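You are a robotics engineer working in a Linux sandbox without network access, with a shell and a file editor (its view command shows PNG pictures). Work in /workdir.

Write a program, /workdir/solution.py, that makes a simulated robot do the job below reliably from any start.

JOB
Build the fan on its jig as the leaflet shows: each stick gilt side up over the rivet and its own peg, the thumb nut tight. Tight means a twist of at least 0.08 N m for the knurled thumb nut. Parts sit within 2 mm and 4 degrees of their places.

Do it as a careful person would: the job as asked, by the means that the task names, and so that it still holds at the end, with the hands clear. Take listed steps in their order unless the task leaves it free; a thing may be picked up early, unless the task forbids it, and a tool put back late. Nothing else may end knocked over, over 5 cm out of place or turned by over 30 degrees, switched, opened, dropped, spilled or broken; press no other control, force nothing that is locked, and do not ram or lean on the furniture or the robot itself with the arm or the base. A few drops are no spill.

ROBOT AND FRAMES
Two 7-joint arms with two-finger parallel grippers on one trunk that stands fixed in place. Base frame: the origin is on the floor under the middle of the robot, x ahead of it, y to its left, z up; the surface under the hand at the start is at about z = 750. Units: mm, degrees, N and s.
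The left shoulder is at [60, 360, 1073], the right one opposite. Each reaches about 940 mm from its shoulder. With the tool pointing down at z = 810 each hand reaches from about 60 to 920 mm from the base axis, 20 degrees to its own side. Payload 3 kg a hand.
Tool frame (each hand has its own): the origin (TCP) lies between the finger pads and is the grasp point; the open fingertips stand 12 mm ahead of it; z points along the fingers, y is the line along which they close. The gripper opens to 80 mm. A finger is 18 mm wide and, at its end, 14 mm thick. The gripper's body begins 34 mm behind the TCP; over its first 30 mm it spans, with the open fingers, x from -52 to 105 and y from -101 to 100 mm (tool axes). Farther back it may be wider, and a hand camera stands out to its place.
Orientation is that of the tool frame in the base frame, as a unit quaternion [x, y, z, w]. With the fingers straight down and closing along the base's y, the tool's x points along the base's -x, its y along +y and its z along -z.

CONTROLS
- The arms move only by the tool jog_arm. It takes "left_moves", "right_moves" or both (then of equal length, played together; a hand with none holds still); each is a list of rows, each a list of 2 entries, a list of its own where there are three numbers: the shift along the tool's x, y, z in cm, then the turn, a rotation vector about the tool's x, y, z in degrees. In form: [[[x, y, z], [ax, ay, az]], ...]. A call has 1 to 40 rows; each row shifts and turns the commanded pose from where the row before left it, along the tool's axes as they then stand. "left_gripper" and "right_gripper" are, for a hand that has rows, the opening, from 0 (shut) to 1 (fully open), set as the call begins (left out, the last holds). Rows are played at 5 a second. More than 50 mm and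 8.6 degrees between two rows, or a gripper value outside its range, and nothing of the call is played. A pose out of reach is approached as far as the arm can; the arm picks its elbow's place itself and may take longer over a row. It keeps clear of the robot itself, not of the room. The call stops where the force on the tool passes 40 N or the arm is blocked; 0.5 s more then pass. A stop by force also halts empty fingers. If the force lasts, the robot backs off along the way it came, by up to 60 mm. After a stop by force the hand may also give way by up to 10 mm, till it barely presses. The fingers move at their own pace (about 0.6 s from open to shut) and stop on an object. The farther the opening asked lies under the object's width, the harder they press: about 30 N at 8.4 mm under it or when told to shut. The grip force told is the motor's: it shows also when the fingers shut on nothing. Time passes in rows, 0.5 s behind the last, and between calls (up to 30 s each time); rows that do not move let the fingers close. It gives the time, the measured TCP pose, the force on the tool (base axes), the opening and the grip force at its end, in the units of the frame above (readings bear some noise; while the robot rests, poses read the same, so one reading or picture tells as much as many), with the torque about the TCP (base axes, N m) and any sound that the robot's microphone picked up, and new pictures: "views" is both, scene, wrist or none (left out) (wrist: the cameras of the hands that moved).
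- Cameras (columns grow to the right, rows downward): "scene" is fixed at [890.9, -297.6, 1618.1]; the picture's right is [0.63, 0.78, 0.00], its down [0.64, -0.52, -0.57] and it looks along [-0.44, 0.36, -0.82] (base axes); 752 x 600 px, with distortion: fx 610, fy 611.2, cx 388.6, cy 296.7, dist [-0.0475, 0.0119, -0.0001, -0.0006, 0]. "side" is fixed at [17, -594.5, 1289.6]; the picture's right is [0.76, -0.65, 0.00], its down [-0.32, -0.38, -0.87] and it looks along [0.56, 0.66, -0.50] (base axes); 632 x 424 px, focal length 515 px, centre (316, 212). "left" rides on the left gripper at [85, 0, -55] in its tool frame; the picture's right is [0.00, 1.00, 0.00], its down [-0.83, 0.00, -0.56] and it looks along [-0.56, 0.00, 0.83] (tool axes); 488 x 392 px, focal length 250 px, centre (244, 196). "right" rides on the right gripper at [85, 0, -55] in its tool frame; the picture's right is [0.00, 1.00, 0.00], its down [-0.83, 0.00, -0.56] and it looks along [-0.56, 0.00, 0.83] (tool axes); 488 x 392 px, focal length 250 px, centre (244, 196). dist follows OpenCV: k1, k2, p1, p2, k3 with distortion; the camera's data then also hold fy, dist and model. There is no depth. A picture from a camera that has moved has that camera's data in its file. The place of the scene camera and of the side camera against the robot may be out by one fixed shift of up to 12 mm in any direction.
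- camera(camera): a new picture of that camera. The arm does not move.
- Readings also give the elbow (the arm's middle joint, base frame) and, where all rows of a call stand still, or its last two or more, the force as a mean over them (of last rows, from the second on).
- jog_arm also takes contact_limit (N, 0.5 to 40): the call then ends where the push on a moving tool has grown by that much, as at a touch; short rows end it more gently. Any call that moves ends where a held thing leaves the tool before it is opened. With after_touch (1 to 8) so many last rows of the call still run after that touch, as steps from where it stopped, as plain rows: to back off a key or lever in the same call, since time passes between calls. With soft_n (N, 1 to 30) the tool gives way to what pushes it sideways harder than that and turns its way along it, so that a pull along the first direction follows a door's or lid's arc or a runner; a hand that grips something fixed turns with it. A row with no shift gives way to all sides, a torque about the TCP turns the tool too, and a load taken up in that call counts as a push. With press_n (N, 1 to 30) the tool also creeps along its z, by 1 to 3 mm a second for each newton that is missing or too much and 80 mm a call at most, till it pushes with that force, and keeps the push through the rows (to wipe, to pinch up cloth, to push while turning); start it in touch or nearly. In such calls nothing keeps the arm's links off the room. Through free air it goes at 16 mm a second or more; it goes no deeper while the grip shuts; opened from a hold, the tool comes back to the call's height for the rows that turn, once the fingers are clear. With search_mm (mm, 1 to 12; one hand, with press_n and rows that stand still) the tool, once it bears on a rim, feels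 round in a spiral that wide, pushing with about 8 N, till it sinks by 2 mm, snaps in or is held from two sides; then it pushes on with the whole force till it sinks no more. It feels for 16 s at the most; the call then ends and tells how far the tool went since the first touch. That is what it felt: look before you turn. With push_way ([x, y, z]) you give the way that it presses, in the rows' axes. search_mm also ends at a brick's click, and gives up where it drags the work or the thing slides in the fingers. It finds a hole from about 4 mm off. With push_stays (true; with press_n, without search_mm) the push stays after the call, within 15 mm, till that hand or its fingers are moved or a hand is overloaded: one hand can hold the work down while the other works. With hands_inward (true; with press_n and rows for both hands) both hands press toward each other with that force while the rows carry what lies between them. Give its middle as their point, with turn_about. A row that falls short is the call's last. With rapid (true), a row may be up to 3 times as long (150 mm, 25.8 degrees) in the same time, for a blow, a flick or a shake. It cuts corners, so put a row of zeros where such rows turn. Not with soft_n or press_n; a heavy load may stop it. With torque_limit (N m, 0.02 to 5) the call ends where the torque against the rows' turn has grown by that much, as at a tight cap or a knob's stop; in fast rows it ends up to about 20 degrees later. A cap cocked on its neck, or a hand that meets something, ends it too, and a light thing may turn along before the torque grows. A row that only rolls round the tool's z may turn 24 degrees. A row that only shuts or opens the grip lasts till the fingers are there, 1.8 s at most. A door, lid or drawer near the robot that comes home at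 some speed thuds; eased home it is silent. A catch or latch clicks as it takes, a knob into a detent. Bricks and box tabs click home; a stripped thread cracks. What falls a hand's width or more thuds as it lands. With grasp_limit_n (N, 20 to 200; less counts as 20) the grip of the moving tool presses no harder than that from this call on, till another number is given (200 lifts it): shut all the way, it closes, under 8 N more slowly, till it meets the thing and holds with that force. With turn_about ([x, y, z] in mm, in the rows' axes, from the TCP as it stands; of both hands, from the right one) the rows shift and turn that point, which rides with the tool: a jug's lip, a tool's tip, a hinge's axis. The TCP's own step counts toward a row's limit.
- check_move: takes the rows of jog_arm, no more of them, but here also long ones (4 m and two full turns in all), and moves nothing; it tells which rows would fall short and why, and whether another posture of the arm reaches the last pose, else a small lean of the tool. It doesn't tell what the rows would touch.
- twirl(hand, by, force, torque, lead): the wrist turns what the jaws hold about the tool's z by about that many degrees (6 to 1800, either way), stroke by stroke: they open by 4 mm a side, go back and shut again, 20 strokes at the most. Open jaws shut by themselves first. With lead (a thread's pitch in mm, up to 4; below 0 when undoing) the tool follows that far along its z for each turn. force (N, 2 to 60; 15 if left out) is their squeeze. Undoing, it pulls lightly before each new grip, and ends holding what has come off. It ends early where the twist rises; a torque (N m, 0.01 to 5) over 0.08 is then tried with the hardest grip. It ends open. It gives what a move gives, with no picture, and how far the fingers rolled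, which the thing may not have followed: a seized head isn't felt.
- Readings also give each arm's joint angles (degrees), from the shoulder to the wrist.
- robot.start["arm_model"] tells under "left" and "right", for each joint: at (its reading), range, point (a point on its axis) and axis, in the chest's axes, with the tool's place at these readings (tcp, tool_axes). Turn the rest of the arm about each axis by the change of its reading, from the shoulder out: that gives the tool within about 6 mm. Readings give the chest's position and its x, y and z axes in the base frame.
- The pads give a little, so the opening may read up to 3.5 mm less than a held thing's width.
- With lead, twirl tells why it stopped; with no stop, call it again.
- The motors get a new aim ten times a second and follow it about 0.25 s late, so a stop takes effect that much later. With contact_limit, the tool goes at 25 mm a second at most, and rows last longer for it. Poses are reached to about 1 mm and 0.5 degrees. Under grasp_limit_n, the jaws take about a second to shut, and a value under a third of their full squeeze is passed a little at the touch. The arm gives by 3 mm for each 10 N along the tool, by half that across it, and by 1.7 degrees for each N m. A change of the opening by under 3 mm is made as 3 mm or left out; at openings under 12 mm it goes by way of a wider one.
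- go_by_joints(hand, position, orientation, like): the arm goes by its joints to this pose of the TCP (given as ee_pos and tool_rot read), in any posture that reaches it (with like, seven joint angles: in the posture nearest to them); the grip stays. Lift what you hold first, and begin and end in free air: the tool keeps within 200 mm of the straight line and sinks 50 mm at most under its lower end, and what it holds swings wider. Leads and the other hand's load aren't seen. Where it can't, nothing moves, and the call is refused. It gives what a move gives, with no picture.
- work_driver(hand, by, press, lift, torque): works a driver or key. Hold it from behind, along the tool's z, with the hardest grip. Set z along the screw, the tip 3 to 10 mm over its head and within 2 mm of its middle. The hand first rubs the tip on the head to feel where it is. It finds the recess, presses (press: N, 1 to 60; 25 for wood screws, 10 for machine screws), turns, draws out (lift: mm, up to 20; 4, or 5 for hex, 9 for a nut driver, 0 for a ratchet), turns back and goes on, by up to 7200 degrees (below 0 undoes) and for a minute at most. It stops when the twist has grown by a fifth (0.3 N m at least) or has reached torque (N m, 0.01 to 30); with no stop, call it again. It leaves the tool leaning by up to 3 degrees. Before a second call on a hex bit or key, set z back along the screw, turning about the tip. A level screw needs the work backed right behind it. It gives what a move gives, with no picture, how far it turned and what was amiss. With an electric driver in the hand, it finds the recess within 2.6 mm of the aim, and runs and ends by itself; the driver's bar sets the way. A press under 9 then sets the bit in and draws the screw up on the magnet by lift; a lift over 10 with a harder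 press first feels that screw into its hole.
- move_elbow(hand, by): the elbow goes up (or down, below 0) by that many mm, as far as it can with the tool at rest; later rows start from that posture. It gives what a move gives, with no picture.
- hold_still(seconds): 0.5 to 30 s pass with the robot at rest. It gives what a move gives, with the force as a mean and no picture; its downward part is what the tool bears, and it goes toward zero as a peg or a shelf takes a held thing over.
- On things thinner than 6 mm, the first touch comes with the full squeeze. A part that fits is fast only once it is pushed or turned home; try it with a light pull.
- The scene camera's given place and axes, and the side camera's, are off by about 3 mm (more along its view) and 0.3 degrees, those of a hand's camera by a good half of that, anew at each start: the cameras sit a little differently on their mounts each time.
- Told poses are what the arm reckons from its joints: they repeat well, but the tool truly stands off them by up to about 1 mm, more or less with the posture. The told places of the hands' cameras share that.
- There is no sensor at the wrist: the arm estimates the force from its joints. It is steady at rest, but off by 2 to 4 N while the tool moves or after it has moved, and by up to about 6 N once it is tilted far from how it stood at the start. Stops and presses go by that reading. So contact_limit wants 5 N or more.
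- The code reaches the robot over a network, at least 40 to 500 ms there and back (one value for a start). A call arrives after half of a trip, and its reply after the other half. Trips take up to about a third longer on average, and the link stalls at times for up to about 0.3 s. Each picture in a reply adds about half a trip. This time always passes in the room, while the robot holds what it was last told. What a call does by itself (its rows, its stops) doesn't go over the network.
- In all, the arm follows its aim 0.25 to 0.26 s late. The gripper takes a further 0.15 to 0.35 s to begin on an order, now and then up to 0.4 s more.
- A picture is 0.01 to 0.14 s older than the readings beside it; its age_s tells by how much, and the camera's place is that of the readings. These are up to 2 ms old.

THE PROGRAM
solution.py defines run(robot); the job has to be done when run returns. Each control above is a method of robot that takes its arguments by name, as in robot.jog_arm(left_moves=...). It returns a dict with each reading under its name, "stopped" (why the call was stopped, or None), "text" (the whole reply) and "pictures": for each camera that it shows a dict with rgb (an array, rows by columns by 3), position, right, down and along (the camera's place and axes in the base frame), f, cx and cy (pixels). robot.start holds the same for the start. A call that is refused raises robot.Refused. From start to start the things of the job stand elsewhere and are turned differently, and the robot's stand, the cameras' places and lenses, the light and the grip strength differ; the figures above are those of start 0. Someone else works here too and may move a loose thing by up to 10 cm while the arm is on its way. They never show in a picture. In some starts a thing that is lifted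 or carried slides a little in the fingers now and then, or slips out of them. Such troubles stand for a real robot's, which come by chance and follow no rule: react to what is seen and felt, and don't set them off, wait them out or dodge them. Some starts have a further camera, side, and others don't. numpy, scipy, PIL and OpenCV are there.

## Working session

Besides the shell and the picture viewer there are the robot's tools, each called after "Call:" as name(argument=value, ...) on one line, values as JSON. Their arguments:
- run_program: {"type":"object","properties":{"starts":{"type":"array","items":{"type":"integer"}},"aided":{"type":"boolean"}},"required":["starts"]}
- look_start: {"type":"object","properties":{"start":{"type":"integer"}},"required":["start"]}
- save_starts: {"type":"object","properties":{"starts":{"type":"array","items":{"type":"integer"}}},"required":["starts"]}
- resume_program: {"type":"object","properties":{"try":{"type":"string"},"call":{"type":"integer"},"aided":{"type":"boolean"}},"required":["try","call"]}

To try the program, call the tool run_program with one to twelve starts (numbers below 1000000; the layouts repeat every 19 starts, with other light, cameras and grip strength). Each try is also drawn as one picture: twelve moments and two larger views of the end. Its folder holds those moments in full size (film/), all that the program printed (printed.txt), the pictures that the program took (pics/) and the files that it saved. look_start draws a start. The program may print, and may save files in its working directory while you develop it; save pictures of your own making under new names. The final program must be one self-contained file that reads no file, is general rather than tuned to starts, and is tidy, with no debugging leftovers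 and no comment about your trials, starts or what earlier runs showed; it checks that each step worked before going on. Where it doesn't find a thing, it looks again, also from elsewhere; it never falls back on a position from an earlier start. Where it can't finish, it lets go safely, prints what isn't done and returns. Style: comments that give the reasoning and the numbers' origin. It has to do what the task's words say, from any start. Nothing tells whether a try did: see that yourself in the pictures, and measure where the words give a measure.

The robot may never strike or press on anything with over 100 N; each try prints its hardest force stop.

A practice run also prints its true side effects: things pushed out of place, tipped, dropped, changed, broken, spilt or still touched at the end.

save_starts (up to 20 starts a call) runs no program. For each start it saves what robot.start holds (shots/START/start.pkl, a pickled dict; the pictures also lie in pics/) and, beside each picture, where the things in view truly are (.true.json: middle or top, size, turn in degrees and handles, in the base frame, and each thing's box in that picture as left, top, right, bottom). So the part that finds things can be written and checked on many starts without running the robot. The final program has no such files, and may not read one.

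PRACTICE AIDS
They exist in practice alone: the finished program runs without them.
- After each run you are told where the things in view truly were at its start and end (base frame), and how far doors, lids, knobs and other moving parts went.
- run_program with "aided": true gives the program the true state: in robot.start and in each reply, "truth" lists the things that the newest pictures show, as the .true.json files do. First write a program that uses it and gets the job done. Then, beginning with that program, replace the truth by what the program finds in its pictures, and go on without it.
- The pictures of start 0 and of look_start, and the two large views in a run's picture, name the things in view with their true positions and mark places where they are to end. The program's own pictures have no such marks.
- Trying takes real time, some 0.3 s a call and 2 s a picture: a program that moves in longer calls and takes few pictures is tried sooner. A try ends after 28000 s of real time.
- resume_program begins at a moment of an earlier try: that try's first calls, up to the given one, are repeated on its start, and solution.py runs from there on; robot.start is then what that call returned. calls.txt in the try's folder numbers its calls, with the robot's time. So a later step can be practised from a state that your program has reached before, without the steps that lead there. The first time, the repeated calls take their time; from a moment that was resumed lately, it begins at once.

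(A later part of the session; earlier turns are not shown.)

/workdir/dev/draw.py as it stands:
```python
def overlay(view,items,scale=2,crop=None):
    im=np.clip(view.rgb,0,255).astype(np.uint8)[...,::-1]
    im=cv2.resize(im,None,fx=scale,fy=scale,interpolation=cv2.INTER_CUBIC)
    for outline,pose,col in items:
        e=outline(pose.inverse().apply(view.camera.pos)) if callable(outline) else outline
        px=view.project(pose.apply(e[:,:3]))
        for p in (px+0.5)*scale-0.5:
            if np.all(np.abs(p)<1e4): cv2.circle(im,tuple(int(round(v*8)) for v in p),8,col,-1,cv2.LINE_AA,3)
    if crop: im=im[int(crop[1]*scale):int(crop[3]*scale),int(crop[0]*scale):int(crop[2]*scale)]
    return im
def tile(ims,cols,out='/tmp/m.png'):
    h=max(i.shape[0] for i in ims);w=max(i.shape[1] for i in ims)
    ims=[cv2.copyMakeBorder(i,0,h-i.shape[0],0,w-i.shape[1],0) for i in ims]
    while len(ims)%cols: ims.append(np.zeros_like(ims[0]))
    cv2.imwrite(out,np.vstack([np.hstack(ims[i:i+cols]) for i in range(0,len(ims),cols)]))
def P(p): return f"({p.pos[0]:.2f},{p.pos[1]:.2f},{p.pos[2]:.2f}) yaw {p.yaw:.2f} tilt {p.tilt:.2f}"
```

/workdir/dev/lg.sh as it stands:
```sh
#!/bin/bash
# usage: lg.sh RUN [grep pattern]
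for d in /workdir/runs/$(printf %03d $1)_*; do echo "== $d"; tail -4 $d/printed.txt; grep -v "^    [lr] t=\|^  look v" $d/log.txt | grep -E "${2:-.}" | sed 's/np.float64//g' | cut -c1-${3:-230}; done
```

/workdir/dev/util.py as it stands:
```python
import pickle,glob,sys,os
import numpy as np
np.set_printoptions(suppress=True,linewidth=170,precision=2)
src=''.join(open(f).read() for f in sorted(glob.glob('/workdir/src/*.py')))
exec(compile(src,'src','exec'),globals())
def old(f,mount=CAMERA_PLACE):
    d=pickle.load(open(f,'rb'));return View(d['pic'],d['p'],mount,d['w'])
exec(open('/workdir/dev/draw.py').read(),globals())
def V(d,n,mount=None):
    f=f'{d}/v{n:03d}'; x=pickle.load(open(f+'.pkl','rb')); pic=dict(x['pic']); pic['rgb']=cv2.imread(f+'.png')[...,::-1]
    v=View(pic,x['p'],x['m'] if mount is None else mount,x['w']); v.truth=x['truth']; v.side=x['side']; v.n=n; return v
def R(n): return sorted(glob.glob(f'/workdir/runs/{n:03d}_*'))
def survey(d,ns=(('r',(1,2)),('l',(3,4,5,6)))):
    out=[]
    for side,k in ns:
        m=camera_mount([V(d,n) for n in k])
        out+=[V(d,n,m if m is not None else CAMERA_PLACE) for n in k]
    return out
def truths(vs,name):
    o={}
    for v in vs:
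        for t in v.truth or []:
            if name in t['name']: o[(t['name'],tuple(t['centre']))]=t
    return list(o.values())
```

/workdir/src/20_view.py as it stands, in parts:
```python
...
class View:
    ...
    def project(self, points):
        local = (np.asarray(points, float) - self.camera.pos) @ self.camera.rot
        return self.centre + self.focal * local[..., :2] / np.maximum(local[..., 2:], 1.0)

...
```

View /workdir/runs/031_start41/film.png

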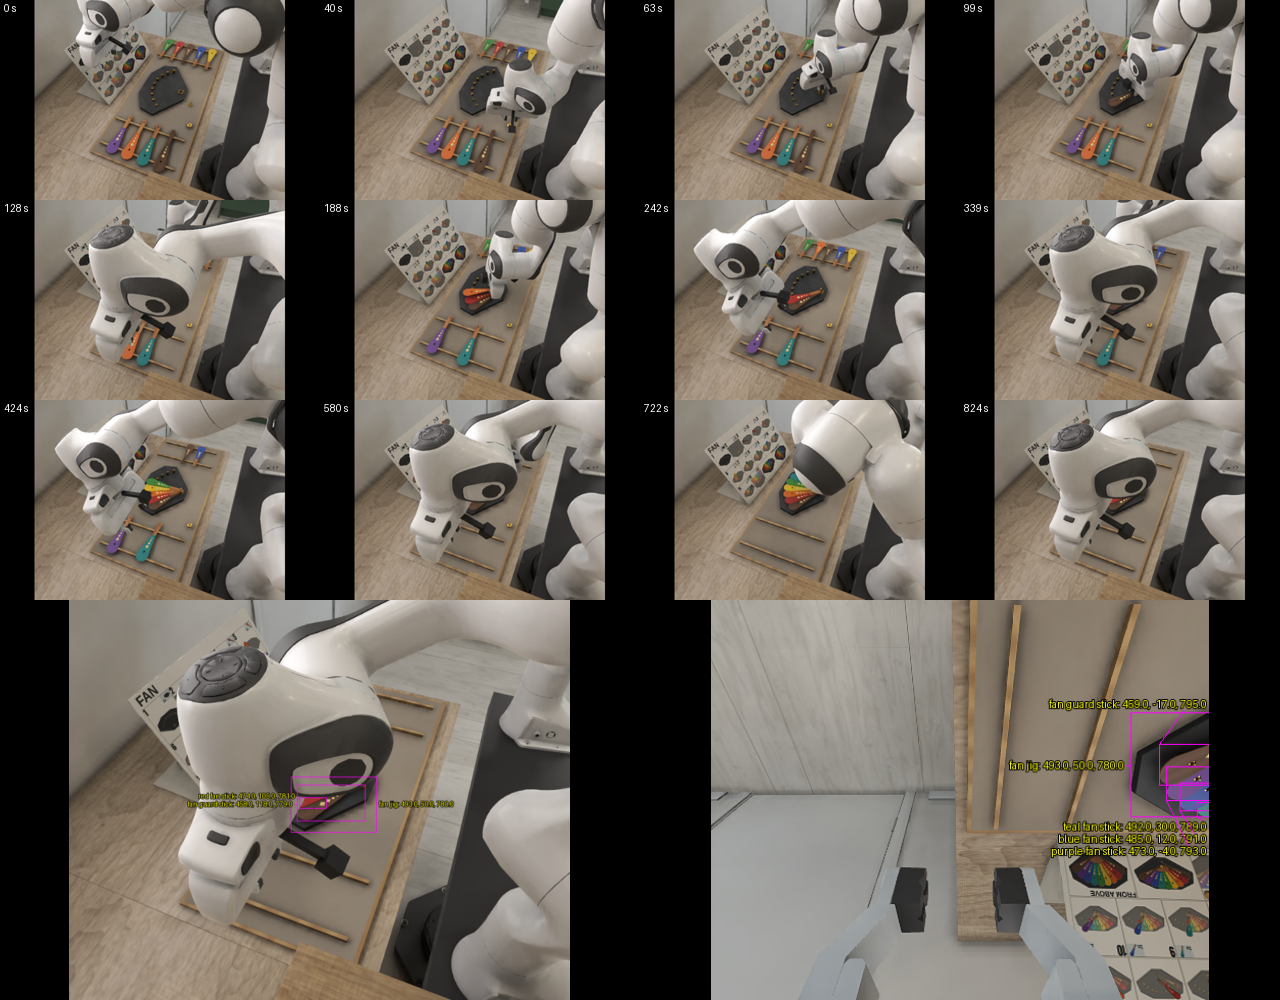

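```bash
cd /workdir; dev/lg.sh 31 'TRIAL|LAID|STICK|grasp|TROUBLE|SURVEY|check|NUT|twirl|PUT|held|nut' 200 | head -220
```

```text
== /workdir/runs/031_start39
Looking again: the right hand did not get there: stopped in row 8 (right hand): the held thing left the tool; the commanded pose is now the measured one
SURVEY (467.24,50.26,758.44) yaw 0.07 tilt 0.01 (412.29,49.85,759.42) yaw 0.16 tilt 0.13 [('red', 771, 1), ('green', 771, 3), ('yellow', 771, 0), ('blue', 771, 3), ('guard', 771, 3), ('teal', 772, 3),
  recognise [((1.91), 'nut', 1), ((1.79), 'nut', 92), ((1.76), 'nut', 179), ((1.75), 'nut', 91), ((1.73), 'nut', 90)]
FOUND nut (626.48,-72.44,758.25) yaw -0.48 tilt 0.91
  TRUE knurled thumb nut [626.0, -74.0, 766.0] 148.0 0 [759.0, 773.0]
  held (-0.04,0.03,27.58) yaw 87.40 tilt 178.81 -> (-0.38,0.01,27.23) yaw 87.28 tilt 178.34 1.0
  held (-0.38,0.01,27.23) yaw 87.28 tilt 178.34 -> (-0.29,0.04,27.10) yaw 87.06 tilt 178.25 1.0
STICK guard left (373.34,265.20,772.63) yaw 90.16 tilt 0.40 0.98
  grasp [43.96 -0.04  8.3 ] 34.50542372881356 3.7
  held [44.78  0.1   6.92] [ 0.01  0.54 -0.12] 0.97 1
  held [43.87  0.05  7.  ] [-0.1   0.76 -0.04] 0.96 1
TRIAL 0 0 15 (15, 15) [ 0.28  0.3  -2.2 ] slip [-0.11  0.22  0.08]
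LAID 0 (0.55,0.09,0.19) yaw -0.13 tilt 0.05 [ 0.55 -0.21  0.32] 0.97
STICK red right (537.44,-164.05,771.65) yaw -90.11 tilt 0.44 1.0
  grasp [43.95 -0.03  8.3 ] 34.50542372881356 3.7
  held [44.44  0.08  7.31] [-0.35  0.32 -0.02] 0.95 1
  held [44.43  0.13  7.19] [-0.55  0.42 -0.07] 0.94 1
TRIAL 1 0 19 (15, 15) [-0.26 -0.23 -1.86] slip [-0.19  0.1  -0.06]
LAID 1 (0.56,0.66,0.06) yaw 0.04 tilt 0.03 [0.56 0.77 0.13] 0.98
STICK orange left (503.62,266.03,772.38) yaw 90.16 tilt 0.31 1.0
  grasp [43.96 -0.03  8.3 ] 34.50542372881356 3.7
  held [46.53  0.03  5.61] [-0.2   5.08 -0.01] 0.96 4
  held [46.61  0.06  5.51] [ 0.28  5.13 -0.06] 0.97 1
TRIAL 2 0 23 (15, 15) [ 0.13  1.13 -2.69] slip [ 0.48  0.05 -0.03]
LAID 2 (1.12,0.27,0.03) yaw 0.09 tilt 0.01 [1.12 0.48 0.05] 0.96
STICK yellow right (342.62,-165.05,771.59) yaw -90.14 tilt 0.33 1.0
  grasp [43.95 -0.01  8.3 ] 34.50542372881356 3.7
TROUBLE the right hand did not get there: stopped in row 8 (right hand): the held thing left the tool; the commanded pose is now the measured one
SURVEY (467.39,50.34,758.55) yaw 0.07 tilt 0.01 (412.89,50.52,760.40) yaw 0.01 tilt 0.06 [('green', 771, 2), ('guard', 771, 3), ('teal', 772, 3), ('purple', 772, 1), ('yellow', 773, 3), ('blue', 772, 
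  recognise [((1.88), 'nut', 0), ((1.82), 'nut', 88), ((1.8), 'nut', 89), ((1.72), 'nut', 179), ((1.67), 'nut', 91)]
FOUND nut (625.58,-72.78,758.96) yaw -2.85 tilt 0.39
  TRUE knurled thumb nut [626.0, -74.0, 766.0] 148.0 0 [759.0, 773.0]
STICK yellow right (366.84,-99.54,773.21) yaw -71.43 tilt 0.28 0.99
  grasp [43.96 -0.02  8.3 ] 34.50542372881356 3.7
  held [44.    0.15  7.43] [-0.03  0.27 -0.15] 0.99 1
  held [43.03  0.2   7.7 ] [ 0.08  0.39 -0.14] 0.95 1
TRIAL 3 0 35 (15, 15) [ 0.99 -0.12 -2.48] slip [0.11 0.11 0.02]
LAID 3 (-0.03,0.71,-0.06) yaw -0.07 tilt 0.04 [-0.03  0.54 -0.14] 0.96
STICK green right (602.61,-164.04,771.62) yaw -90.12 tilt 0.42 1.0
  grasp [ 43.95 -10.04   8.26] 44.50542372881356 3.7
  held [44.14  0.36  7.64] [ 0.24  0.29 -0.44] 0.97 1
  held [43.06  0.28  7.9 ] [ 0.16  0.42 -0.3 ] 0.95 1
TRIAL 4 0 39 (15, 15) [ 1.16  0.45 -2.51] slip [-0.08  0.13  0.15]
LAID 4 (-0.00,-0.19,-0.06) yaw -0.10 tilt 0.06 [-0.   -0.41 -0.2 ] 0.96
STICK teal left (438.46,265.66,771.89) yaw 90.21 tilt 0.36 1.0
  grasp [43.95 -0.03  8.3 ] 34.50542372881356 3.7
  held [44.26 -0.01  7.26] [-0.12  0.26  0.04] 0.97 1
  held [44.04 -0.04  7.25] [-0.08  0.34  0.04] 0.94 1
TRIAL 5 0 43 (15, 15) [ 0.38  0.04 -2.07] slip [ 0.04  0.07 -0.01]
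LAID 5 (0.46,0.34,-0.07) yaw -0.14 tilt 0.05 [ 0.46  0.02 -0.2 ] 0.96
STICK blue right (407.53,-164.54,771.67) yaw -90.13 tilt 0.40 1.0
  grasp [43.95 -0.02  8.3 ] 34.50542372881356 3.7
  held [43.84  0.15  8.04] [-0.39  0.35 -0.12] 0.99 1
  held [43.24  0.14  8.1 ] [-0.16  0.46 -0.13] 0.94 1
TRIAL 6 0 47 (15, 15) [ 0.46  0.26 -2.12] slip [ 0.23  0.11 -0.  ]
LAID 6 (-0.35,0.04,-0.06) yaw -0.14 tilt 0.01 [-0.35 -0.3  -0.08] 0.96
STICK purple left (568.40,266.11,771.81) yaw 90.19 tilt 0.24 1.0
  grasp [43.97  0.    8.3 ] 34.50542372881356 3.7
  held [46.47 -0.04  5.05] [0.53 4.84 0.03] 0.98 4
  held [46.45  0.02  4.71] [0.06 5.05 0.  ] 0.95 1
TRIAL 7 0 51 (15, 15) [-0.46 -0.05 -2.01] slip [-0.47  0.21 -0.05]
LAID 7 (0.16,0.22,-0.02) yaw -0.11 tilt 0.02 [ 0.16 -0.04  0.01] 0.98
STICK guard right (472.42,-163.81,772.10) yaw -90.13 tilt 0.47 0.99
  grasp [43.93 -0.01  8.3 ] 34.50542372881356 3.7
  held [43.7   0.02  7.77] [0.12 0.47 0.07] 0.99 1
  held [43.75  0.17  6.9 ] [ 0.    1.67 -0.17] 0.98 1
TRIAL 8 0 55 (15, 15) [ 0.05  0.28 -1.26] slip [-0.12  1.2  -0.24]
  held [43.74  0.18  6.89] [ 0.    1.67 -0.17] 0.97 1
TRIAL+ -2.0486221962005455
LAID 8 (-0.03,-0.13,-0.07) yaw -0.35 tilt 0.02 [-0.04 -0.95 -0.11] 0.95
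PICK nut right (625.50,-72.73,772.92) yaw 180.00 tilt 180.00 (0.0, array([0., 0., 0.])) 19.459823688685873
  TRUE knurled thumb nut [626.0, -74.0, 766.0] 148.0 0 [759.0, 773.0]
  held (0.55,-0.04,14.19) yaw -178.15 tilt 179.27 -> (0.56,0.07,13.67) yaw -177.81 tilt 178.70 1.0
NUT on [-0.59 -0.65  4.03] True
  twirl 720.0 None
  twirl 720.0 None
  twirl 720.0 None
  twirl 235.0 the twist at the wrist rose to the torque asked for
NUT (-0.10,0.14,0.84) yaw -0.00 tilt 0.92 0.96
  TRUE knurled thumb nut [413.0, 50.0, 805.0] -127.0 0 [797.0, 812.0]
== /workdir/runs/031_start41
Looking again: the stick sits badly in the fingers
Looking again: the left hand did not get there: stopped in row 5 (left hand): the held thing left the tool; the commanded pose is now the measured one
SURVEY (466.77,48.98,759.10) yaw -0.11 tilt 0.02 (412.09,49.07,761.14) yaw -0.06 tilt 0.09 [('yellow', 771, 0), ('red', 771, 1), ('green', 771, 3), ('blue', 772, 3), ('teal', 773, 2), ('guard', 771, 2
  recognise [((1.81), 'nut', 1), ((1.7), 'nut', 179), ((1.65), 'nut', 90), ((1.61), 'nut', 89), ((1.61), 'nut', 89)]
FOUND nut (320.98,207.17,758.65) yaw -3.01 tilt 1.11
  TRUE knurled thumb nut [321.0, 207.0, 766.0] 154.0 0 [759.0, 773.0]
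  held (-0.10,0.01,28.12) yaw 45.62 tilt 179.02 -> (-0.00,-0.12,28.13) yaw 45.81 tilt 178.77 0.95
STICK guard left (372.92,264.38,772.45) yaw 89.79 tilt 0.65 0.98
  grasp [43.93 -0.06  8.3 ] 34.50542372881356 3.7
  held [44.25  0.07  8.18] [ 0.28  0.21 -0.03] 0.98 1
  held [46.47  0.15  6.41] [ 0.42  2.77 -0.19] 0.93 1
TRIAL 0 0 14 (15, 15) [-2.75 -0.79 -0.69] slip [ 0.15  2.56 -0.16]
  held [46.52  0.17  6.39] [ 0.35  2.77 -0.2 ] 0.91 1
TRIAL+ -1.576790382080972
LAID 0 (0.68,0.80,0.08) yaw -0.12 tilt 0.03 [0.68 0.51 0.01] 0.95
STICK red right (537.70,-164.60,771.20) yaw -89.99 tilt 0.45 1.0
  grasp [43.93 -0.    8.3 ] 34.50542372881356 3.7
  held [46.34 -0.06  4.19] [ 0.17  5.03 -0.03] 0.96 4
  held [46.3  -0.03  4.29] [ 0.27  5.   -0.1 ] 0.97 1
TRIAL 1 0 19 (15, 15) [ 0.63  0.96 -2.59] slip [ 0.11 -0.02 -0.06]
LAID 1 (0.82,-0.35,-0.06) yaw 0.01 tilt 0.08 [ 0.82 -0.32 -0.24] 0.97
STICK orange left (503.15,264.85,772.29) yaw 89.78 tilt 0.53 1.0
  grasp [43.92 -0.    8.3 ] 34.50542372881356 3.7
  held [47.43  0.21  4.76] [ 0.14  3.87 -0.22] 0.9 2
  held [45.64  0.5  -0.54] [ 2.93 11.83 -1.02] 0.96 10
TRIAL 2 0 23 (15, 15) [0.79 0.56 3.03] slip [ 2.79  7.97 -0.71]
  held [45.52  0.5  -0.43] [ 3.04 11.8  -1.03] 0.98 1
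TROUBLE the stick sits badly in the fingers
PUTBACK orange (531.37,-166.14,771.18) yaw -90.11 tilt 0.02 15.491860650258673
SURVEY (466.79,49.19,758.83) yaw -0.10 tilt 0.01 (412.19,49.04,761.31) yaw -0.03 tilt 0.14 [('yellow', 771, 1), ('blue', 772, 3), ('green', 771, 3), ('teal', 773, 2), ('guard', 771, 2), ('orange', 771
  recognise [((1.76), 'nut', 1), ((1.69), 'nut', 179), ((1.66), 'nut', 90), ((1.65), 'nut', 90), ((1.64), 'nut', 89)]
FOUND nut (321.05,207.24,758.67) yaw -0.47 tilt 0.85
  TRUE knurled thumb nut [321.0, 207.0, 766.0] 154.0 0 [759.0, 773.0]
STICK orange right (528.95,-166.95,771.37) yaw -89.77 tilt 0.45 1.0
  grasp [43.94 -0.01  8.3 ] 34.50542372881356 3.7
  held [44.14 -0.13  9.15] [ 0.67  0.12 -0.04] 0.93 1
  held [43.68 -0.1   9.01] [ 0.49  0.35 -0.05] 0.96 1
TRIAL 2 0 34 (15, 15) [ 0.36  0.27 -3.44] slip [-0.18  0.23 -0.01]
LAID 2 (-0.14,0.39,-0.09) yaw -0.12 tilt 0.11 [-0.14  0.1  -0.34] 0.95
STICK yellow right (342.50,-164.84,771.45) yaw -89.98 tilt 0.43 1.0
  grasp [43.95  0.04  8.3 ] 34.50542372881356 3.7
  held [44.31 -0.07  8.14] [ 0.34  0.39 -0.05] 0.96 1
  held [43.37 -0.09  8.47] [ 0.12  0.48 -0.04] 0.96 1
TRIAL 3 0 38 (15, 15) [ 0.65  0.06 -1.96] slip [-0.22  0.09  0.02]
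LAID 3 (-0.42,-0.34,-0.10) yaw 0.12 tilt 0.10 [-0.42 -0.06 -0.35] 0.95
STICK green right (602.67,-164.76,771.19) yaw -89.99 tilt 0.34 0.99
  grasp [43.95 -9.99  8.31] 44.50542372881356 3.7
  held [43.19 -0.04  8.11] [ 0.43  0.42 -0.12] 0.93 1
  held [43.13 -0.04  8.16] [ 0.41  0.43 -0.09] 0.93 1
TRIAL 4 0 42 (15, 15) [-0.34  0.77 -1.96] slip [-0.02  0.01  0.03]
LAID 4 (0.02,-0.10,-0.08) yaw -0.17 tilt 0.11 [ 0.02 -0.51 -0.34] 0.94
STICK teal left (438.24,265.04,772.14) yaw 89.78 tilt 0.50 1.0
  grasp [43.93 -0.02  8.3 ] 34.50542372881356 3.7
TROUBLE the left hand did not get there: stopped in row 5 (left hand): the held thing left the tool; the commanded pose is now the measured one
SURVEY (466.85,49.26,758.76) yaw -0.09 tilt 0.00 (412.00,48.81,761.26) yaw 0.01 tilt 0.20 [('blue', 773, 3), ('teal', 773, 2), ('guard', 772, 3), ('purple', 772, 3)] [array([320.23, 206.55, 765.5 ])] 
  recognise [((1.85), 'nut', 1), ((1.71), 'nut', 180), ((1.7), 'nut', 89), ((1.69), 'nut', 90), ((1.66), 'nut', 89)]
FOUND nut (320.87,207.27,758.77) yaw -0.78 tilt 1.34
  TRUE knurled thumb nut [321.0, 207.0, 766.0] 154.0 0 [759.0, 773.0]
STICK teal left (436.36,251.85,772.36) yaw 85.17 tilt 0.59 1.0
  grasp [43.91 -0.02  8.82] 34.50542372881356 3.181831372949614
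  held [43.51  0.12  9.15] [ 0.1   0.29 -0.14] 0.96 1
  held [42.72  0.12  9.31] [ 0.39  0.43 -0.17] 0.93 1
TRIAL 5 0 54 (15, 15) [-0.09  0.24 -1.82] slip [ 0.3   0.14 -0.03]
LAID 5 (-0.17,0.43,0.02) yaw -0.29 tilt 0.01 [-0.17 -0.24  0.04] 0.96
STICK blue right (407.56,-164.90,771.32) yaw -90.01 tilt 0.44 1.0
  grasp [43.94  0.01  8.3 ] 34.50542372881356 3.7
  held [45.59 -0.07  7.09] [ 0.04  2.25 -0.04] 0.94 1
  held [45.44 -0.01  7.12] [ 0.15  2.25 -0.11] 0.92 1
TRIAL 6 0 58 (15, 15) [-0.16  0.22 -2.3 ] slip [ 0.11  0.   -0.07]
LAID 6 (0.04,-0.05,0.09) yaw -0.19 tilt 0.04 [ 0.04 -0.48  0.19] 0.93
STICK purple left (567.94,264.83,772.49) yaw 89.79 tilt 0.49 0.99
  grasp [43.93  0.02  8.3 ] 34.50542372881356 3.7
  held [44.55  0.16  8.68] [ 0.19  0.37 -0.19] 0.96 1
  held [43.22  0.19  8.43] [ 0.07  1.86 -0.25] 0.95 1
TRIAL 7 0 62 (15, 15) [ 0.29  0.1  -2.61] slip [-0.13  1.49 -0.06]
LAID 7 (-0.28,-0.65,0.21) yaw 0.00 tilt 0.16 [-0.28 -0.64  0.59] 0.96
STICK guard right (472.59,-164.26,771.81) yaw -89.99 tilt 0.50 0.99
  grasp [43.93  0.02  8.3 ] 34.50542372881356 3.7
  held [43.73 -0.06  8.32] [ 0.06  0.56 -0.08] 0.97 1
  held [43.41 -0.02  6.14] [ 0.25  4.3  -0.21] 0.94 4
TRIAL 8 0 66 (15, 15) [-0.46  0.61 -0.86] slip [ 0.18  3.74 -0.13]
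  held [42.4  -0.05  6.71] [ 0.07  4.25 -0.2 ] 0.92 1
TRIAL+ -2.4672875567342505
LAID 8 (0.27,-0.11,0.07) yaw 0.33 tilt 0.06 [0.27 0.67 0.2 ] 0.98
PICK nut left (320.98,206.97,772.61) yaw 100.00 tilt 180.00 (-80.00000000000003, array([0., 0., 0.])) 20.0
  TRUE knurled thumb nut [321.0, 207.0, 766.0] 154.0 0 [759.0, 773.0]
  held (1.45,0.03,14.57) yaw 103.16 tilt 178.21 -> (1.62,0.02,12.62) yaw 103.10 tilt 178.64 0.9
NUT on [-0.72 -0.15  3.  ] True
  twirl 720.0 None
  twirl 720.0 None
  twirl 720.0 None
  twirl 221.0 it turns too hard, or the strokes slip, at about 0.24 N m
NUT (0.03,0.01,1.09) yaw -0.00 tilt 0.60 0.96
  TRUE knurled thumb nut [413.0, 50.0, 805.0] 140.0 0 [797.0, 812.0]
```

```bash
cd /workdir; ls runs/020_start50 runs/020_start46 | tr '\n' ' '; cat > /tmp/a.py <<'E'
exec(open('dev/util.py').read())
log=print
ims=[]
for d in R(20)+R(31):
    ns=sorted(int(os.path.basename(f)[1:4]) for f in glob.glob(d+'/v*.pkl'))
    for n in ns:
        v=V(d,n)
        if v.camera.pos[2]>950: continue
        t=truths([v],'nut')
        if not t: continue
        c=np.array(t[0]['centre'])
        if np.linalg.norm(c-v.tool.pos)>75: continue
        p=v.project(c)
        if not (30<p[0]<458 and 30<p[1]<362): continue
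        im=overlay(v,[],4,(p[0]-30,p[1]-30,p[0]+30,p[1]+30)).copy()
        cv2.putText(im,f"{d[-2:]} v{n} t{t[0]['tilt']}",(2,14),0,0.5,(0,0,255),1)
        ims.append(im)
tile(ims[:24],6)
E
python /tmp/a.py
```

```text
runs/020_start46: calls.txt film film.png log.txt pics printed.txt room.pkl solution.py v001.pkl v001.png v002.pkl v002.png v003.pkl v003.png v004.pkl v004.png v005.pkl v005.png v006.pkl v006.png v007.pkl v007.png v008.pkl v008.png  runs/020_start50: calls.txt film film.png log.txt pics printed.txt solution.py v001.pkl v001.png v002.pkl v002.png v003.pkl v003.png v004.pkl v004.png v005.pkl v005.png v006.pkl v006.png 
```

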